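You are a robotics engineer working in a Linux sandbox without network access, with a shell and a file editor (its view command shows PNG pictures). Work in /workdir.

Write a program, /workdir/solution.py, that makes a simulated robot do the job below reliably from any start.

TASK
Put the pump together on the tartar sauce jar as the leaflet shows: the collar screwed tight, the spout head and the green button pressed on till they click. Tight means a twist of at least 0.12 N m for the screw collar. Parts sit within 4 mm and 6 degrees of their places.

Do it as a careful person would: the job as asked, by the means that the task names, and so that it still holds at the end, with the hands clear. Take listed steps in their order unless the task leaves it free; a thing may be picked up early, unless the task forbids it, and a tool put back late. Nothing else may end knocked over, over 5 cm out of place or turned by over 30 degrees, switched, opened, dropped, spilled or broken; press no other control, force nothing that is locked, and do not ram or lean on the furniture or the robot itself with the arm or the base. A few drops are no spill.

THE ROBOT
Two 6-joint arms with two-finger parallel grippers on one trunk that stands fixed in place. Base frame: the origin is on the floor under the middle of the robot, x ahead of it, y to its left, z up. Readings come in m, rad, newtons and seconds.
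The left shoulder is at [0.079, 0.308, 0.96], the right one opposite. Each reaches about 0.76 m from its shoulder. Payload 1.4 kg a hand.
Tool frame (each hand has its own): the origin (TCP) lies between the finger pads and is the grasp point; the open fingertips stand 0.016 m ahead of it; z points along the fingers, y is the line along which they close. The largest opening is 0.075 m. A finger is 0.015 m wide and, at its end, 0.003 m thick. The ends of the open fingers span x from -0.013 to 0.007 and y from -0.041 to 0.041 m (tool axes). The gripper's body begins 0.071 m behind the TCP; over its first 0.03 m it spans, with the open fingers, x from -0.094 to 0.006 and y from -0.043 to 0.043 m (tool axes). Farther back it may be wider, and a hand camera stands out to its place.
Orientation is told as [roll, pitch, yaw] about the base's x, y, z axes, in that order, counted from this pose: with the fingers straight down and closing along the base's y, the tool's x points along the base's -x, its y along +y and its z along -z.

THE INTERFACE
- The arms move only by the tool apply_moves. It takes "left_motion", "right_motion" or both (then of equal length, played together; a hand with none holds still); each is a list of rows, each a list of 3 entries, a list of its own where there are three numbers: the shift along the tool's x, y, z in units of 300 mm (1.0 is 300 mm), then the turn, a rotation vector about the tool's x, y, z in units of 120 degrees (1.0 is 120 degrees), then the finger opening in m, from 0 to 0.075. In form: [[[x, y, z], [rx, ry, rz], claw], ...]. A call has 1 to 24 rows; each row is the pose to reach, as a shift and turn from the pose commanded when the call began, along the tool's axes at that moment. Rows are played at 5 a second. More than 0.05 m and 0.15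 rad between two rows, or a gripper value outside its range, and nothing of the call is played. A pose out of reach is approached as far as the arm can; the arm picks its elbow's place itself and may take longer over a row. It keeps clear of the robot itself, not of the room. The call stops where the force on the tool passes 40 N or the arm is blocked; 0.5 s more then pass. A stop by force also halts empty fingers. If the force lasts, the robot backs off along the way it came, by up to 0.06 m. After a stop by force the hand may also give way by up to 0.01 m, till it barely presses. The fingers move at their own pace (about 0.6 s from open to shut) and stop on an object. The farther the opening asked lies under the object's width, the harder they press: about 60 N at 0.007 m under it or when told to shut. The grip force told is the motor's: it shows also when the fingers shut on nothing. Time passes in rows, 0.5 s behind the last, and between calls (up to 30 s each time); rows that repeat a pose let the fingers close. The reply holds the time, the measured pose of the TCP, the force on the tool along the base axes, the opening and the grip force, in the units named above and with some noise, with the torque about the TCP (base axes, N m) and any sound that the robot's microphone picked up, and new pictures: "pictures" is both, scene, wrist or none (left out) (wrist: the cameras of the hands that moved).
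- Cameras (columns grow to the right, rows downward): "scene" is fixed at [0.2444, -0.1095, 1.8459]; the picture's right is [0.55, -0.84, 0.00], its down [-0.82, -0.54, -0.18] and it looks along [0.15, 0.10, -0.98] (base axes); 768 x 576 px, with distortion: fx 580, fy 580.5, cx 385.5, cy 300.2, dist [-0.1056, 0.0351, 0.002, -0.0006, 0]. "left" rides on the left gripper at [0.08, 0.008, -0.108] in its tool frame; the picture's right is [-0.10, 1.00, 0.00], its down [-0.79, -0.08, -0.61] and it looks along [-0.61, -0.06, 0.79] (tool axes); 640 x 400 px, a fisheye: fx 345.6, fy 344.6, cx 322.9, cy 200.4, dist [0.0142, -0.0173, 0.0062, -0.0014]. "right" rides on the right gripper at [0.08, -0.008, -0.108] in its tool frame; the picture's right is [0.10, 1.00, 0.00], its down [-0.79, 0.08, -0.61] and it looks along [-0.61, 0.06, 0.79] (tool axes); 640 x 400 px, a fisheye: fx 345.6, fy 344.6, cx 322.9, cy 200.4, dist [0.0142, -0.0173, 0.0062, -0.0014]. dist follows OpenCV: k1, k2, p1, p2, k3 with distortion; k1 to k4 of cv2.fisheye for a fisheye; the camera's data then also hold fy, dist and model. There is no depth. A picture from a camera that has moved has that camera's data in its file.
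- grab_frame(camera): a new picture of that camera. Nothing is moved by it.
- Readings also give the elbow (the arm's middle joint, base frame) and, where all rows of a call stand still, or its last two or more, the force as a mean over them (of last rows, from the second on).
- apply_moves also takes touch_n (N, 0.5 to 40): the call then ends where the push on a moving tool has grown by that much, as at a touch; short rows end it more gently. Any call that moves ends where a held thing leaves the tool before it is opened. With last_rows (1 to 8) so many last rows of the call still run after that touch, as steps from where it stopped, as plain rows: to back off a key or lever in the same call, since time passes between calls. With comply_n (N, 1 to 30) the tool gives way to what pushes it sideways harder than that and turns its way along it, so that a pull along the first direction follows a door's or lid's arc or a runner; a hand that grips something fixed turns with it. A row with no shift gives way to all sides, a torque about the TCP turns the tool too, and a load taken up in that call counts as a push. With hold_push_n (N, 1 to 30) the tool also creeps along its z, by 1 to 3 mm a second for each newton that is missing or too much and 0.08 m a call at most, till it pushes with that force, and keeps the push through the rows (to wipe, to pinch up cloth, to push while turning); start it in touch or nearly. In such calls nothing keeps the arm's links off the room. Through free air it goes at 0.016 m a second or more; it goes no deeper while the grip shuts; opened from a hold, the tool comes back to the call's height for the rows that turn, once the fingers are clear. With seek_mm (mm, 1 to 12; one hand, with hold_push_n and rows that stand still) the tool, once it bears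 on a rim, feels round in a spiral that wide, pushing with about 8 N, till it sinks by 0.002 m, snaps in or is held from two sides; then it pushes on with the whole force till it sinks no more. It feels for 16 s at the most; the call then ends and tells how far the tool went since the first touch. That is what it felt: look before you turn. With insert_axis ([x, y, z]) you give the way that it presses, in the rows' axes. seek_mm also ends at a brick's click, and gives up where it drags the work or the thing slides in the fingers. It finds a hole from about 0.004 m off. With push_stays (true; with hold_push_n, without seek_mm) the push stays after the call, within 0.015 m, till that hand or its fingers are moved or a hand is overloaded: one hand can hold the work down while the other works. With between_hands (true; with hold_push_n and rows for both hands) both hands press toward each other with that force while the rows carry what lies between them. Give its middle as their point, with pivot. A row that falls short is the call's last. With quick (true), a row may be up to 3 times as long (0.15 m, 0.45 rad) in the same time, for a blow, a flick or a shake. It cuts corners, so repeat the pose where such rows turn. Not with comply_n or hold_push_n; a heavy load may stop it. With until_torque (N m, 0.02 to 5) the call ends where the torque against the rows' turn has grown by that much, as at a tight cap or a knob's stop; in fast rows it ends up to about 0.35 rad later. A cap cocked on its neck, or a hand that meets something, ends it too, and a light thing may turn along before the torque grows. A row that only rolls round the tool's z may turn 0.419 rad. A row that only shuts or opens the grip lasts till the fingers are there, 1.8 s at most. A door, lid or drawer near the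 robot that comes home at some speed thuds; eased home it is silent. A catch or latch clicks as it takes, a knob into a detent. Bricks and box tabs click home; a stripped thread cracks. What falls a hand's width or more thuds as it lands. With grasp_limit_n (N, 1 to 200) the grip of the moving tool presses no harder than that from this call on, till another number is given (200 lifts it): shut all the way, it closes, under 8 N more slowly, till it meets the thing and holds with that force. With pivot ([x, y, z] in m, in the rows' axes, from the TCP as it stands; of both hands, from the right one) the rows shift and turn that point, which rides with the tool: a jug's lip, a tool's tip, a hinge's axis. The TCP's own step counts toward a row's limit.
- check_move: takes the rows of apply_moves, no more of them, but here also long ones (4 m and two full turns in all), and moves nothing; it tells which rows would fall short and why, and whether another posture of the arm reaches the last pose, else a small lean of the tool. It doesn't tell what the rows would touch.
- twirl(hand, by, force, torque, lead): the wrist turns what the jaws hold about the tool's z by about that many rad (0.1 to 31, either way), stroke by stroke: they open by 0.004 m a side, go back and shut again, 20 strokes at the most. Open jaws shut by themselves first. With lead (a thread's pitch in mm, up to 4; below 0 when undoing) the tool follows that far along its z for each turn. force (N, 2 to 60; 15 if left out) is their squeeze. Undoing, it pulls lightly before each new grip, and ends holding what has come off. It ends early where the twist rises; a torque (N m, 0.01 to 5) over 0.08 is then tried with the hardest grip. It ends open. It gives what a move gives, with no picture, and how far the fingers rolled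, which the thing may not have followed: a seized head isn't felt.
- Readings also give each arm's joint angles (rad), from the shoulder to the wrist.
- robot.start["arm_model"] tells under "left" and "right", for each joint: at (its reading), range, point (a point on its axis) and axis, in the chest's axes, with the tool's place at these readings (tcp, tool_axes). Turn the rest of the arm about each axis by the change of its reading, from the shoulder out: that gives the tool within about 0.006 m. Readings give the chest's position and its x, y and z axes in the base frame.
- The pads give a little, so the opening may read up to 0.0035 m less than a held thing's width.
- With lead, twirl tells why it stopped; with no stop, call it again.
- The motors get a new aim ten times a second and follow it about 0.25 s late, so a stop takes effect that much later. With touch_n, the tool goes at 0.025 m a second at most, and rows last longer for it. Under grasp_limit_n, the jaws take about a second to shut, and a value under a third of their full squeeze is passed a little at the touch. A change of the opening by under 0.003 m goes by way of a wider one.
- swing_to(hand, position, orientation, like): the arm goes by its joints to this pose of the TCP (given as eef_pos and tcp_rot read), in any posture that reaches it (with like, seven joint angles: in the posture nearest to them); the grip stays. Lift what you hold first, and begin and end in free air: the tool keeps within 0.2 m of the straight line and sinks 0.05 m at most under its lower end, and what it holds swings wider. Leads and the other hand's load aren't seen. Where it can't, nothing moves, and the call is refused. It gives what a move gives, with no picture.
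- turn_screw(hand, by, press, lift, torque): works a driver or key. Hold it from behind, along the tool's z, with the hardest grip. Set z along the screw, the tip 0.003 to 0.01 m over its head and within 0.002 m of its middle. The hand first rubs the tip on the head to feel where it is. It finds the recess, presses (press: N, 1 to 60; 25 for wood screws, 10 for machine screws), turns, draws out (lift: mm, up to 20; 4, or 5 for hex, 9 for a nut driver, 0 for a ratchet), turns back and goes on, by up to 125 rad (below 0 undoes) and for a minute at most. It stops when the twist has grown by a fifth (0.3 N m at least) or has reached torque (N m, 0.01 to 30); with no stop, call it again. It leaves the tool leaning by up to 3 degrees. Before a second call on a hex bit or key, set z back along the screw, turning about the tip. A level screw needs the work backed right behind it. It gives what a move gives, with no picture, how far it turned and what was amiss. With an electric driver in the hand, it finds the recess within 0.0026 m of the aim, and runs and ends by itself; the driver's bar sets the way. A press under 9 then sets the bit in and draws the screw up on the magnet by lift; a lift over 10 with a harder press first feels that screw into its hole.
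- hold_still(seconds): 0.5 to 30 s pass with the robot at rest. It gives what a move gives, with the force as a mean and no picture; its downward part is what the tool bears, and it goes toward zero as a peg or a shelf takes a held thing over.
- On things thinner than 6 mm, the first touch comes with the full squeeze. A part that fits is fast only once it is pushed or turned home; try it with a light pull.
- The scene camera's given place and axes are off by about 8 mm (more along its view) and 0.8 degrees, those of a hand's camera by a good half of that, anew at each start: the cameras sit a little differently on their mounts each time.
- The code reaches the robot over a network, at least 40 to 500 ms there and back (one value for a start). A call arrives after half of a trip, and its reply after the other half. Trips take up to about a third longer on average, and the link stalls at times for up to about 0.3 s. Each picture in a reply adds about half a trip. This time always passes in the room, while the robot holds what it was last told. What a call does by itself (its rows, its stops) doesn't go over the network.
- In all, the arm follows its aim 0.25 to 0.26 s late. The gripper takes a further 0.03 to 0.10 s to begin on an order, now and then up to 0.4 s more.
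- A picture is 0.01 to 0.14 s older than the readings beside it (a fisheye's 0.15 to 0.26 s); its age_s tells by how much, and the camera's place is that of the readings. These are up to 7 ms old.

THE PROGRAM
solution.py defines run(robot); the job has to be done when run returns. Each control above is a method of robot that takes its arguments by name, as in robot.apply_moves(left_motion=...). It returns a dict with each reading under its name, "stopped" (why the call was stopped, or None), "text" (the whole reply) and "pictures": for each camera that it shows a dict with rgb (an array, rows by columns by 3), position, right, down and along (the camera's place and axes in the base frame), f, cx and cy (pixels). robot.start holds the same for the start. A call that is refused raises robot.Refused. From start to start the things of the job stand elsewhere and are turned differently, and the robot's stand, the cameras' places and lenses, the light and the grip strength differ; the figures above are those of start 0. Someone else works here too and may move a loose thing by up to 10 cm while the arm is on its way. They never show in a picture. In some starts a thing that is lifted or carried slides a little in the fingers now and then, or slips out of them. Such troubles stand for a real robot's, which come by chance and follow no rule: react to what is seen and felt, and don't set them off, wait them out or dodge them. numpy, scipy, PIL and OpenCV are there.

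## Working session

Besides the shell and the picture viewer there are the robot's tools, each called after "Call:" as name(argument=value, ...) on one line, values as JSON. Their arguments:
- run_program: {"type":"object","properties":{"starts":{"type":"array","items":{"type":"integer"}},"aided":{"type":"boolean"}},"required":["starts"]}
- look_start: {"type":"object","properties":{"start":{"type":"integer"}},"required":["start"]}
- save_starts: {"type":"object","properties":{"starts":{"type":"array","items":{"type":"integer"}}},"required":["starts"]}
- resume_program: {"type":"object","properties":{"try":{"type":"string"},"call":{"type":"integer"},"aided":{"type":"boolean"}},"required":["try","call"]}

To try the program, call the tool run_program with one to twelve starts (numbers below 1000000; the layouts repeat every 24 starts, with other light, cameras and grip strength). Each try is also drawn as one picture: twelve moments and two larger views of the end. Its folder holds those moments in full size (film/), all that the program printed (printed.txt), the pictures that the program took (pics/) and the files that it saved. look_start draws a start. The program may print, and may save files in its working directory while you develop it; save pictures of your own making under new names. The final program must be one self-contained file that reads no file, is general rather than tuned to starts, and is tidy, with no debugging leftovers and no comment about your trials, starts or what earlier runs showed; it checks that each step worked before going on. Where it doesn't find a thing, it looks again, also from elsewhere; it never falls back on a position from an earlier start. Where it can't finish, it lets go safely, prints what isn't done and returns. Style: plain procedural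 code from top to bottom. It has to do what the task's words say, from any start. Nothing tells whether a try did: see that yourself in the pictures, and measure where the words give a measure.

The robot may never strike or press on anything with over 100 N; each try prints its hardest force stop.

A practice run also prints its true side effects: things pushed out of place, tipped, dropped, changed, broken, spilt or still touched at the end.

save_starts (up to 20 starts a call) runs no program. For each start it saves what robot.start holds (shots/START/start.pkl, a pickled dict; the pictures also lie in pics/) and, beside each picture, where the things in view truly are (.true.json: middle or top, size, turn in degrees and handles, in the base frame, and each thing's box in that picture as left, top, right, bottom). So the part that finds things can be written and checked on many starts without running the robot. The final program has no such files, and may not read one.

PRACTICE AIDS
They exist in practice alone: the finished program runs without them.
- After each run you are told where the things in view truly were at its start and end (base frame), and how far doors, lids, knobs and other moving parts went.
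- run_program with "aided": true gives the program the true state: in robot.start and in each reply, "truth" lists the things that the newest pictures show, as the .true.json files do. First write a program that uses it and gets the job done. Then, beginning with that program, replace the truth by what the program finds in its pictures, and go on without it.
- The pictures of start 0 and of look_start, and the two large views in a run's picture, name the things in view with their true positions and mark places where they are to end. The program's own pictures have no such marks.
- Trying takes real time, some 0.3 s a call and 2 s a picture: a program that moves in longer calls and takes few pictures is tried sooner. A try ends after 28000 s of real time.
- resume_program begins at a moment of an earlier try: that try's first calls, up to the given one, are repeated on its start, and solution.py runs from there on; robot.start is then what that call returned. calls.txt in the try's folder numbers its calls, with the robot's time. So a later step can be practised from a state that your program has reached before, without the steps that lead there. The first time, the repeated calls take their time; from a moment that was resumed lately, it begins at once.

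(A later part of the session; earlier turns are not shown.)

View /workdir/pics/s.png

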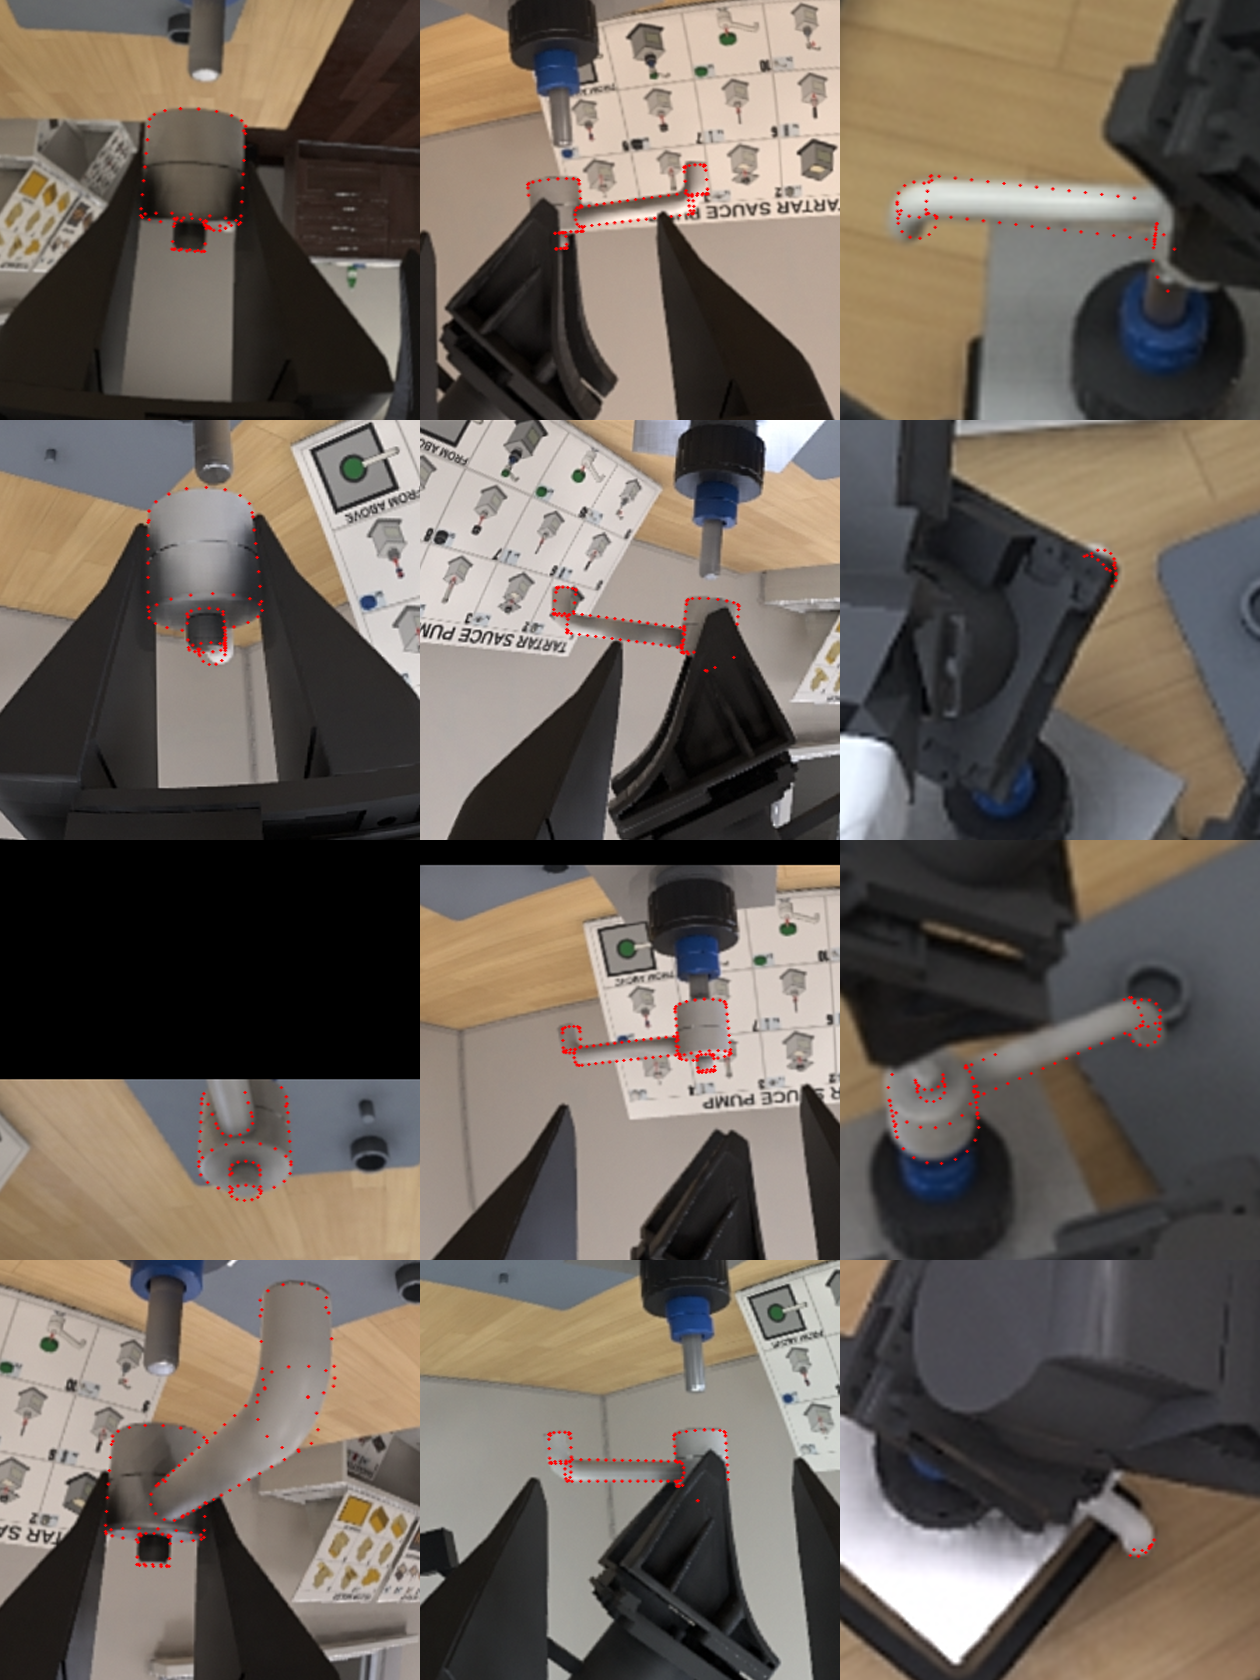

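```bash
cd /workdir; cat src/35_fit.py; cat src/70_mount.py
```

```text
# ---------------------------------------------------------------- fitting shapes to pictures

def freedom(*spreads, axes=np.eye(3), about=np.zeros(3)):
    """Shifts along and turns about the axes, the turns round a point that far from the thing's origin."""
    columns = np.kron(np.eye(2), axes) * spreads
    columns[:3] += np.cross(about, columns[3:].T).T
    return columns


def in_sight(view, points, blockers):
    """The pixels of points, and which of them show in the picture."""
    pixels, size = project(view, points), view["rgb"].shape[1::-1]
    inside = (pixels > 3).all(1) & (pixels < np.subtract(size, 4)).all(1) & ((points - view["pose"][0]) @ view["pose"][1][:, 2] > 0)
    inside[inside] = sample(view["clear"], pixels[inside]) > 0
    inside[inside] = ~hidden(view["pose"][0], points[inside], blockers)
    return pixels, inside


def coil_picture(view, thing):
    """The picture with the gaps between a spring's coils filled in."""
    pitch = .007 * view["f"] / norm(thing["pose"][0] - view["pose"][0])
    key = "coils", int(pitch / 2) * 2 + 3
    if key not in view:
        grey = cv2.GaussianBlur(np.log(view["rgb"].astype(np.float32) + 20), (0, 0), .6)
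        disc = cv2.getStructuringElement(cv2.MORPH_ELLIPSE, (5, 5))
        wires = np.maximum(cv2.morphologyEx(grey, cv2.MORPH_BLACKHAT, disc), cv2.morphologyEx(grey, cv2.MORPH_TOPHAT, disc)).max(-1)
        disc = cv2.getStructuringElement(cv2.MORPH_ELLIPSE, (key[1], key[1]))
        filled = cv2.GaussianBlur(cv2.dilate(cv2.morphologyEx(np.clip(wires, .05, .25), cv2.MORPH_CLOSE, disc), np.ones((3, 3))), (0, 0), 1)
        view[key] = np.dstack([(filled * 800).astype(np.uint8)] * 3)
    return view[key]


def trace(view, thing, others, reach):
    """Looks for edges across those of a thing, as far as reach. Gives the places and the strengths of the best
    few at each point, in pixels, and how the thing's edges and the camera move them."""
    eye = view["pose"][0]
    points, along = edges(thing, eye)
    pixels, shown = in_sight(view, points, placed(thing_solids([thing] + others) + view["solids"]))
    for spout in [other for other in others if other["kind"] == "spout" and not other.get("seated")]:
        # Just beside the spout's tube, its edge would be taken for the thing's.
        shown &= ~hidden(eye, points, placed(thing_solids([spout])[2:]), -.003)
    points, along, pixels = points[shown], along[shown], pixels[shown]
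    moves = (project(view, points + np.eye(3)[:, None] * 1e-4) - pixels) / 1e-4
    tangents = unit(np.einsum("kij,ik->ij", moves, along))
    normals = tangents[:, ::-1] * [1, -1]
    scale = view["f"] / norm(thing["pose"][0] + thing["pose"][1] @ SHAPES[thing["kind"]][0]["middle"] - eye)
    count = int(2 * min(reach * scale + 4, 40))
    offsets = np.arange(-count, count + 1) / 2
    across = pixels[:, None, None] + offsets[:, None, None] * normals[:, None, None] + np.array([-1.5, 0, 1.5])[:, None] * tangents[:, None, None]
    image = coil_picture(view, thing) if thing["kind"] == "spring" else view["rgb"]
    values = np.log(sample(image, np.clip(across, 0, np.subtract(image.shape[1::-1], 1))).astype(np.float32) + 20)
    level = values.mean(2)
    rise = np.maximum(norm(level[:, 4:] - level[:, :-4]) - .4 * norm(values[:, 2:-2, 2] - values[:, 2:-2, 0]), 0)
    before, here, after = rise[:, :-2], rise[:, 1:-1], rise[:, 2:]
    peaks = np.where((here > before) & (here >= after), here, 0)
    best = np.argsort(-peaks / (1 + (offsets[3:-3] / count) ** 2), 1)[:, :2 + count // 7]
    before, here, after, peaks = (np.take_along_axis(a, best, 1) for a in (before, here, after, peaks))
    places = offsets[3:-3][best] + np.clip(.25 * (after - before) / np.maximum(2 * here - before - after, 1e-6), -.25, .25)
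    shifts = np.einsum("kij,ij->ik", moves, normals)
    return dict(places=places, strengths=peaks ** 2 / (peaks ** 2 + .02), scale=np.full(len(points), scale), span=np.full(len(points), count - 2.0),
                sharpness=np.full(len(points), 1.8 if thing["kind"] == "spring" else .9),
                slopes=np.hstack([shifts, np.cross(points - thing["pose"][0], shifts)]),
                camera_slopes=-np.hstack([shifts, np.cross(points - eye, shifts)]))


def agreement(found, shifts, blur):
    """How well each found edge agrees with the thing's edges, shifted by so many pixels."""
    width = np.hypot(found["scale"] * blur, found["sharpness"])[:, None]
    return found["strengths"] * np.exp(-.5 * ((found["places"] - shifts[..., None]) / width) ** 2), width[:, 0]


def fit(things, freedoms, views, others, search=0.0, slack=None):
    """Moves the things till their edges lie on those in the views.

    Each thing's freedom has for its columns the shifts and turns that it may well have; slack has the same for each view.
    With search it first tries places as far off as that. Each thing's "score" then tells how well it fits, from 0 to 1.
    """
    bodies, freedoms = things + (views if slack else []), freedoms + (slack or [])
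    ends = np.cumsum([0] + [columns.shape[1] for columns in freedoms])
    moved, picker = np.zeros(ends[-1]), np.random.default_rng(0)
    for reach, blurs in ([(search, (.002, .0015))] if search else []) + [(.003, (.001, .0007, .0004)), (.001, (.0004, .0002, 0))]:
        traces = []
        for i, thing in enumerate(things):
            for k, view in enumerate(views):
                found = trace(view, thing, others + things[:i] + things[i + 1:], reach)
                found["rows"], found["owner"] = np.zeros((len(found["scale"]), ends[-1])), np.full(len(found["scale"]), i)
                found["rows"][:, ends[i]:ends[i + 1]] = found["slopes"] @ freedoms[i]
                if slack:
                    j = len(things) + k
                    found["rows"][:, ends[j]:ends[j + 1]] = found["camera_slopes"] @ freedoms[j]
                for key in ("places", "strengths"):
                    found[key] = np.pad(found[key], ((0, 0), (0, 13 - found[key].shape[1])))
                traces.append(found)
        found = {key: np.concatenate([part[key] for part in traces]) for key in traces[0]}
        used = max(np.count_nonzero(found["strengths"].any(0)), 1)
        found.update(places=found["places"][:, :used], strengths=found["strengths"][:, :used])
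        step, rows = np.zeros(ends[-1]), found["rows"]
        for i in [i for i in [*range(len(things), len(bodies)), *range(len(things))] if reach == search and freedoms[i].any()]:
            own = np.flatnonzero(rows[:, ends[i]:ends[i + 1]].any(1))
            own = {key: value[own[::len(own) // 250 + 1]] for key, value in found.items()}
            for width, blur in ((1.0, search / 5), (.4, search / 8), (.15, search / 12)):
                tries = np.tile(step, (300, 1))
                tries[1:, ends[i]:ends[i + 1]] += picker.normal(size=(299, ends[i + 1] - ends[i])) * width
                step = tries[np.argmax(agreement(own, tries @ own["rows"].T, blur)[0].max(-1).sum(-1) - .5 * (tries ** 2).sum(1))]
        for blur in np.repeat(blurs, 3):
            shares, width = agreement(found, rows @ step, blur)
            shares = shares ** 2 / (shares.sum(1, keepdims=True) + .1)
            weights = shares.sum(1) / width ** 2
            matrix = rows.T * weights @ rows + np.eye(ends[-1])
            step = np.linalg.solve(matrix, rows.T @ ((shares * found["places"]).sum(1) / width ** 2) - moved)
        moved += step
        for i, body in enumerate(bodies):
            body["pose"] = nudge(body["pose"], freedoms[i] @ step[ends[i]:ends[i + 1]])
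    hits = agreement(found, rows @ step, .0002)[0].max(1) - np.minimum(found["strengths"].sum(1) / found["span"], .5)
    for i, thing in enumerate(things):
        own = found["owner"] == i
        thing.update(score=hits[own].sum() / (own.sum() + 10), seen=own.sum())


# ---------------------------------------------------------------- setting parts in

# How loosely each part sits: sideways, in height, in lean and in yaw.
LOOSENESS = {"jar": (.0007, .0003, .001, .004), "lid": (.0007, .0004, .002, .005), "barrel": (.0005, .0004, .004, 0), "plunger": (.0005, .001, .03, 0),
             "collar": (.0005, .001, .01, 0), "ring": (.0005, .001, .02, 0), "spout": (.0007, .0007, .02, .03), "button": (.0007, .0007, .02, 0)}
STILL_THERE = .4
PITCH, THREAD = .003, .0094
TIGHT = .3


def seat_pose(world, kind):
    """Where a part is to be when it is let go."""
    jar, parts = named(world, "jar"), pump(world)
    axis = jar if kind == "lid" else named(world, "lid" if kind == "barrel" else "barrel")
    tops = [thing["pose"][0][2] + part["high"] for thing in parts if thing["kind"] in ("barrel", "collar", "ring") for part in SHAPES[thing["kind"]]]
    height = max(tops) - .0005 if kind in ("ball", "ring") else jar["pose"][0][2] + MOUNTS[kind][3]
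    yaw = yaw_of(jar["pose"][1]) + (label_side(world) * np.pi / 2 if kind == "spout" else 0)
    return np.r_[spot(axis["pose"], .12 * (axis["kind"] == "barrel"))[:2], height], turn(yaw * UP)


def mouth_pose(world, thing):
    """Where a part is when it just meets what it goes on or into, turned as near to its present yaw as it may be."""
    base, height, lead = MOUNTS[thing["kind"]][:3]
    yaw, period = yaw_of(thing["pose"][1]), GRIPS[thing["kind"]][2]
    if period:
        yaw += wrap(yaw_of(seat_pose(world, thing["kind"])[1]) - yaw, period)
    return spot(named(world, base)["pose"], height) - UP * lead, turn(yaw * UP)


def rise_for(world, thing):
    """How far over its seat a part is clear of the pump."""
    return mouth_pose(world, thing)[0][2] + MOUNTS[thing["kind"]][2] + .022 - seat_pose(world, thing["kind"])[0][2]


def fetch(world, thing):
    """Has a hand take a part so that it can set it in. Where no grip is good for both, the part or one beside it is first stood elsewhere."""
    kind = thing["kind"]
    for tries in range(4):
        things = lying(world, thing)
        onward = [place_costs(arm, kind, seat_pose(world, kind), rise_for(world, thing), things) for arm in world["arms"].values()]
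        picks = pick_costs(world, thing, things)
        cost, arm, grip = best_grip(world, kind, picks + onward)
        if tries < 2 and picks.min() > AWKWARD - 1 and make_room(world, thing):
            continue
        relay = plan_shift(world, thing, picks, things, onward) if cost > AWKWARD and tries < 3 else (np.inf,)
        if min(cost, relay[0]) > 2 * AWKWARD and tries < 2 and lean_of(thing["pose"][1]) > 1:
            relay = min(relay, plan_turn(world, thing, things, onward), key=lambda plan: plan[0])
        note("FETCH", kind, cost, arm["name"], "shift", relay[0])  #DBG
        if not relay[0] < cost - 1:
            break
        take(world, relay[1], thing, relay[2])
        set_down(world, relay[1], relay[3])
    if not np.isfinite(cost):
        thing["lost"] = arm["daring"] == 1
        raise NoWay(f"there is no way to take the {kind} to its place")
    take(world, arm, thing, grip)
    return arm


def measure(world, arm, thing, looseness, anew):
    """Fits a part and the pump to new views from both hands; anew, it reckons with the pump having shifted."""
    views, parts = look(world, arm, other_arm(world, arm)), [other for other in pump(world) if other is not thing and other["kind"] not in DROP_IN]
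    for other in parts if anew else ():
        # Nothing can lean far in the pump, so errors of the fits must not add up to a lean.
        other["pose"] = other["pose"][0], turn(np.cross(other["pose"][1][:, 2], UP) / 2) @ other["pose"][1]
    freedoms = [freedom(*np.repeat(LOOSENESS[other["kind"]], (2, 1, 2, 1))) * (1 if anew else .25) for other in parts]
    before = [t["pose"] for t in [thing] + parts + views]  #DBG
    fit([thing] + parts, [looseness] + freedoms, views, lying(world, thing, *parts), .007 * anew, [slack * (1 if anew else .6) for slack in view_slack(views)])
    adopt(world, views)
    if anew and thing["kind"] == "spout":
        was = thing["pose"]  #DBG
        # Which way the tube points shows best from above.
        fit([thing], [freedom(0, 0, 0, 0, 0, .1, axes=thing["pose"][1])], views + [look_down(world)], lying(world, thing), .016)
        note("SPOUT YAW", np.degrees(pose_error(thing["pose"], was)[5]), np.degrees(yaw_of(thing["pose"][1])), np.degrees(yaw_of(named(world, "jar")["pose"][1])), thing["score"])  #DBG
    note("measure", *[f'{t.get("kind", t.get("name"))} {t.get("score", 0):.2f}/{t.get("seen", 0)} {pose_error(t["pose"], b) * 1e3}' for t, b in zip([thing] + parts + views, before)])  #DBG
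    for view in views: view["fitted"] = [dict(t) for t in world["things"]]  #DBG
    tell(world)  #DBG
    if np.average([other["score"] for other in parts], weights=[other["seen"] + 1 for other in parts]) < LEAST_SCORE:
        lose(named(world, "jar"), "the jar isn't where it was")
    if anew:
        read_label(world, views)
    if thing is arm["held"]:
        check_grasp(world, arm, views)


def line_up(world, arm):
    """Brings the held part to where a short dip takes it into the mouth. Returns its height over that."""
    thing = arm["held"]
    kind, marker = thing["kind"], (UP * MOUNTS[thing["kind"]][2], np.eye(3))
    within = np.array([MOUNTS[kind][4], .002, .03, .02 if GRIPS[kind][2] else .3])
    for count in range(7):
        measure(world, arm, thing, grasp_freedom(arm) * (kind != "ball") * (.4 if count else 1), count == 0)
        mouth = mouth_pose(world, thing)
        height = thing["pose"][0][2] - mouth[0][2]
        goal = over(arm, hold_pose(arm, mouth), np.clip(height, .0035, .0055))
        error = pose_error(compose(compose(goal, thing["grasp"]), marker), compose(thing["pose"], marker))
        note("line up", kind, count, error * 1e3, "height", height * 1e3)  #DBG
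        if misfit(error, within) < 1 + .1 * count or count == 6:
            return height
        if height > .012:
            go_straight(world, arm, over(arm, hold_pose(arm, mouth), .008), .008)
        settle(world, arm, goal, compose(thing["grasp"], marker)[0], within * .8)


def press(world, arm):
    """Presses the held part straight down, harder and harder till it clicks."""
    thing = arm["held"]
    set_fingers(world, arm, 0, grasp_limit_n=60)
    park(world, other_arm(world, arm))
    start = tool_pose(arm)
    for force in (5, 9, 14, 19, 24, 29, 33, 37):
        q = solve(arm, raised(start, tool_pose(arm)[0][2] - start[0][2]), arm["q"])[0]
        aim = q - force * point_jacobian(arm, thing["pose"][0])[2] / JOINT_STIFFNESS
        reply = command(world, {arm["name"]: [(arm["aim"] + aim) / 2, aim, aim]})
        note("  press", force, pose_error(tool_pose(arm), start) * 1e3, "F", arm["force"], reply[arm["name"] + "_ft_torque"], arm["gap"])  #DBG
        if thing.get("seated") or reply["stopped"]:
            break
    command(world, {arm["name"]: list(np.linspace(arm["aim"], arm["q"], 4)[1:])})
    note("  unloaded", pose_error(tool_pose(arm), start) * 1e3, "F", arm["force"], "height", (thing["pose"][0][2] - TABLE) * 1e3)  #DBG


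def rub(world, arm, goal):
    """Leads the held part round in a small spiral while it presses lightly toward goal, so that it finds the mouth."""
    angles, radii = np.arange(20) * np.pi / 4, np.r_[np.linspace(.001, .003, 18), .001, 0]
    shifts = np.c_[heading(angles), np.outer(7 * np.sin(angles / 2), UP)] * radii[:, None]
    go_along(world, arm, list(solve(arm, hold_pose(arm, nudge(goal, shifts)), arm["q"])[0]), free=False)


def enter(world, arm):
    """Takes the held part over the pump and dips it in, or presses it on; where it stays on a rim, it is lifted and lined up again."""
    thing, watcher = arm["held"], other_arm(world, arm)
    kind, rise = thing["kind"], rise_for(world, thing)
    seat = plan_place(world, arm, seat_pose(world, kind), rise)
    hover(world, arm, hold_pose(arm, seat), hold_pose(arm, raised(seat, rise)))
    for count in range(4):
        if (not count or parked(watcher)) and not watch(world, watcher, mouth_pose(world, thing)[0] + UP * .005, drop=rise + .01):
            raise NoWay("the other hand's camera has no view of the work")
        height = line_up(world, arm)
        if kind == "ball":
            return
        mouth = mouth_pose(world, thing)
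        probe = min(mouth[0][2] - seat_pose(world, kind)[0][2], .012)
        sunk = mouth[0][2] - (.002 if kind in SNAP_ON else .55 * probe)
        dip(world, arm, height + probe + .002)
        note("dipped", kind, pose_error(thing["pose"], mouth) * 1e3, "F", arm["force"])  #DBG
        if thing["pose"][0][2] > sunk and not thing.get("seated"):
            rub(world, arm, raised(mouth, -probe))
            note("  RUBBED", kind, pose_error(thing["pose"], mouth) * 1e3, "F", arm["force"])  #DBG
        if thing["pose"][0][2] < sunk and not thing.get("seated"):
            if kind not in SNAP_ON:
                return
            press(world, arm)
        if thing.get("seated"):
            return
        go_straight(world, arm, hold_pose(arm, raised(mouth, .007)), .004, free=False)
    raise Setback(f"the {kind} doesn't go in")


def wobble(world, arm, goal, lean):
    """Leads the held part round in a cone about the mouth while it presses lightly toward goal, which levers a caught edge off the rim."""
    base, height = MOUNTS[arm["held"]["kind"]][:2]
    pivot = spot(named(world, base)["pose"], height)
    leans = heading(np.arange(15) * np.pi / 5) * lean * np.r_[.5, np.ones(12), .5, 0][:, None]
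    go_along(world, arm, list(solve(arm, hold_pose(arm, compose((pivot, turn(leans)), (goal[0] - pivot, goal[1]))), arm["q"])[0]), free=False)


def lower(world, arm):
    """Slides the held part down to its seat, in short steps at first; where it catches, it is wobbled free."""
    thing, step, lean = arm["held"], .008, .05
    seat = seat_pose(world, thing["kind"])[0], mouth_pose(world, thing)[1]
    for _ in range(14):
        height, lag = thing["pose"][0][2] - seat[0][2], arm["lag"].copy()
        if height < .008:
            if thing["kind"] != "spring":
                dip(world, arm, max(height, 0) + .003)
            note("touched", thing["kind"], pose_error(thing["pose"], seat) * 1e3, "F", arm["force"])  #DBG
            return
        goal = raised(seat, max(height - step, .003))
        go_straight(world, arm, hold_pose(arm, goal), .005)
        error, step = pose_error(thing["pose"], goal), min(2 * step, .025)
        note("  lowered", thing["kind"], height * 1e3, error * 1e3, "F", arm["force"], (arm["aim"] - arm["q"]) * 1e3)  #DBG
        if error[2] > .0045 and goal[0][2] + error[2] - seat[0][2] > .008:
            if lean > .1:
                break
            arm["lag"] = lag
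            wobble(world, arm, raised(goal, error[2] - .006), lean)
            note("  WOBBLED", lean, pose_error(thing["pose"], raised(goal, error[2])) * 1e3, "F", arm["force"])  #DBG
            step, lean = .008, lean + .015
    raise Setback(f"the {thing['kind']} doesn't slide down")


def check_seat(world, arm, thing, sunk=0.0):
    """Looks whether a part that has been let go sits as it should; one that is fast already can't be set in anew."""
    kind = thing["kind"]
    thing["pose"] = seat_pose(world, kind)[0] - UP * sunk, mouth_pose(world, thing)[1]
    if parked(other_arm(world, arm)):
        watch(world, other_arm(world, arm), middle_of(thing))
    measure(world, arm, thing, freedom(.001, .001, .003, .03, .03, .03 * (kind in UNROUND)), True)
    error = pose_error(thing["pose"], (seat_pose(world, kind)[0] - UP * sunk, mouth_pose(world, thing)[1]))
    note("SEAT", kind, thing["score"], error * 1e3, "height", (thing["pose"][0][2] - TABLE) * 1e3)  #DBG
    missing = thing["score"] < (LEAST_SCORE if kind in ("barrel", "spout") else .22)
    askew = misfit(error, np.array([.0045, .004, .1, .1])) > 1
    if thing.get("seated") and (missing or askew):
        world["flaws"].append(f"the {kind} doesn't seem to sit right")
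    elif missing:
        lose(thing, f"the {kind} isn't at its place")
    elif askew:
        raise Setback(f"the {kind} doesn't sit right")
    thing["seated"] = True


def check_drop(world, arm, thing):
    """Looks whether a part that has been let go at the barrel's mouth has dropped in, out of sight."""
    measure(world, arm, thing, freedom(.001, .001, .003, .03, .03, 0), True)
    note("DROP", thing["kind"], thing["score"], thing["seen"])  #DBG
    if thing["score"] > STILL_THERE:
        raise Setback(f"the {thing['kind']} is caught at the barrel's mouth")
    thing.update(seated=True, pose=raised(named(world, "barrel")["pose"], .02))


def mount(world, kind, count):
    """Sets a part of the kind in, so that count of them are."""
    if sum(thing["kind"] == kind for thing in pump(world)) >= count:
        return
    locate(world, "jar")
    arm = next((arm for arm in world["arms"].values() if arm["held"]), None) or fetch(world, locate(world, kind))
    thing = arm["held"]
    checkpoint(world, kind + "_taken")  #DBG
    enter(world, arm)
    if kind not in SNAP_ON + ("ball",):
        lower(world, arm)
    let_go(world, arm)
    (check_drop if kind in DROP_IN else check_seat)(world, arm, thing)


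def screw_path(arm, axis, start, angles):
    """The joint angles that take the tool from start down the thread, clockwise by each of the angles."""
    angles = np.reshape(angles, (-1, 1))
    return list(solve(arm, compose((axis - UP * PITCH * angles / 2 / np.pi, turn(-angles * UP)), (start[0] - axis, start[1])))[0])


def holds_twist(world, arm, axis):
    """Twists the gripped collar on by small steps, and tells whether it stands up to the twist that makes it tight."""
    for _ in range(8):
        step = screw_path(arm, axis, tool_pose(arm), .025)[0] - solve(arm, tool_pose(arm), arm["q"])[0]
        twist = command(world, {arm["name"]: [arm["aim"] + step] * 3})[arm["name"] + "_ft_torque"][2]
        note("  twist", twist, yaw_of(tool_pose(arm)[1]) * 1e3, arm["force"])  #DBG
        if twist > TIGHT:
            break
    command(world, {arm["name"]: [arm["q"]] * 2})
    return twist > TIGHT


def tighten(world):
    """Screws the collar on, stroke by stroke, till the twist tells that it is tight."""
    collar, arms = named(world, "collar"), list(world["arms"].values())
    collar["pose"] = collar["pose"][0], np.eye(3)
    costs = [ease(arm, compose(collar["pose"], grips("collar")), (0, .02), WIDE - .004, lying(world)) + grip_costs("collar") for arm in arms]
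    above = [ease(arm, compose(collar["pose"], grips("collar")), (lift_height(collar),), WIDE, lying(world)) for arm in arms]
    cost, arm, grip = best_grip(world, "collar", np.max([np.roll(costs, steps, 1) for steps in range(7)], 0) + .3 * np.array(above))
    if not np.isfinite(cost):
        raise NoWay("the collar can't be reached to turn it")
    park(world, other_arm(world, arm))
    reach_for(world, arm, collar, grip, WIDE)
    axis, tight = collar["pose"][0], False
    start = compose((axis, np.eye(3)), grip)
    for _ in range(18):
        set_fingers(world, arm, 0, grasp_limit_n=15)
        if not .045 < arm["gap"] < .056:
            raise Setback("the fingers missed the collar")
        held = tool_pose(arm)
        reply = follow(world, {arm["name"]: screw_path(arm, axis, raised(held, -.001), np.linspace(0, np.pi / 2, 14)[1:])}, free=False, until_torque=.2)
        turned = -turn_vector(tool_pose(arm)[1] @ held[1].T)[2]
        note("stroke", _, turned, "from", pose_error(held, start) * 1e3, "F", arm["force"], reply[arm["name"] + "_ft_torque"], arm["gap"])  #DBG
        tight = reply["stopped"] and holds_twist(world, arm, axis)
        set_fingers(world, arm, WIDE)
        if tight:
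            break
        start = raised(start, -PITCH * turned / 2 / np.pi)
        go_along(world, arm, screw_path(arm, axis, start, np.linspace(turned, 0, int(turned / .13) + 2)[1:]))
    draw_up(world, arm, .05)
    if not tight:
        raise Setback("the collar doesn't get tight")
    check_seat(world, arm, collar, THREAD)
```

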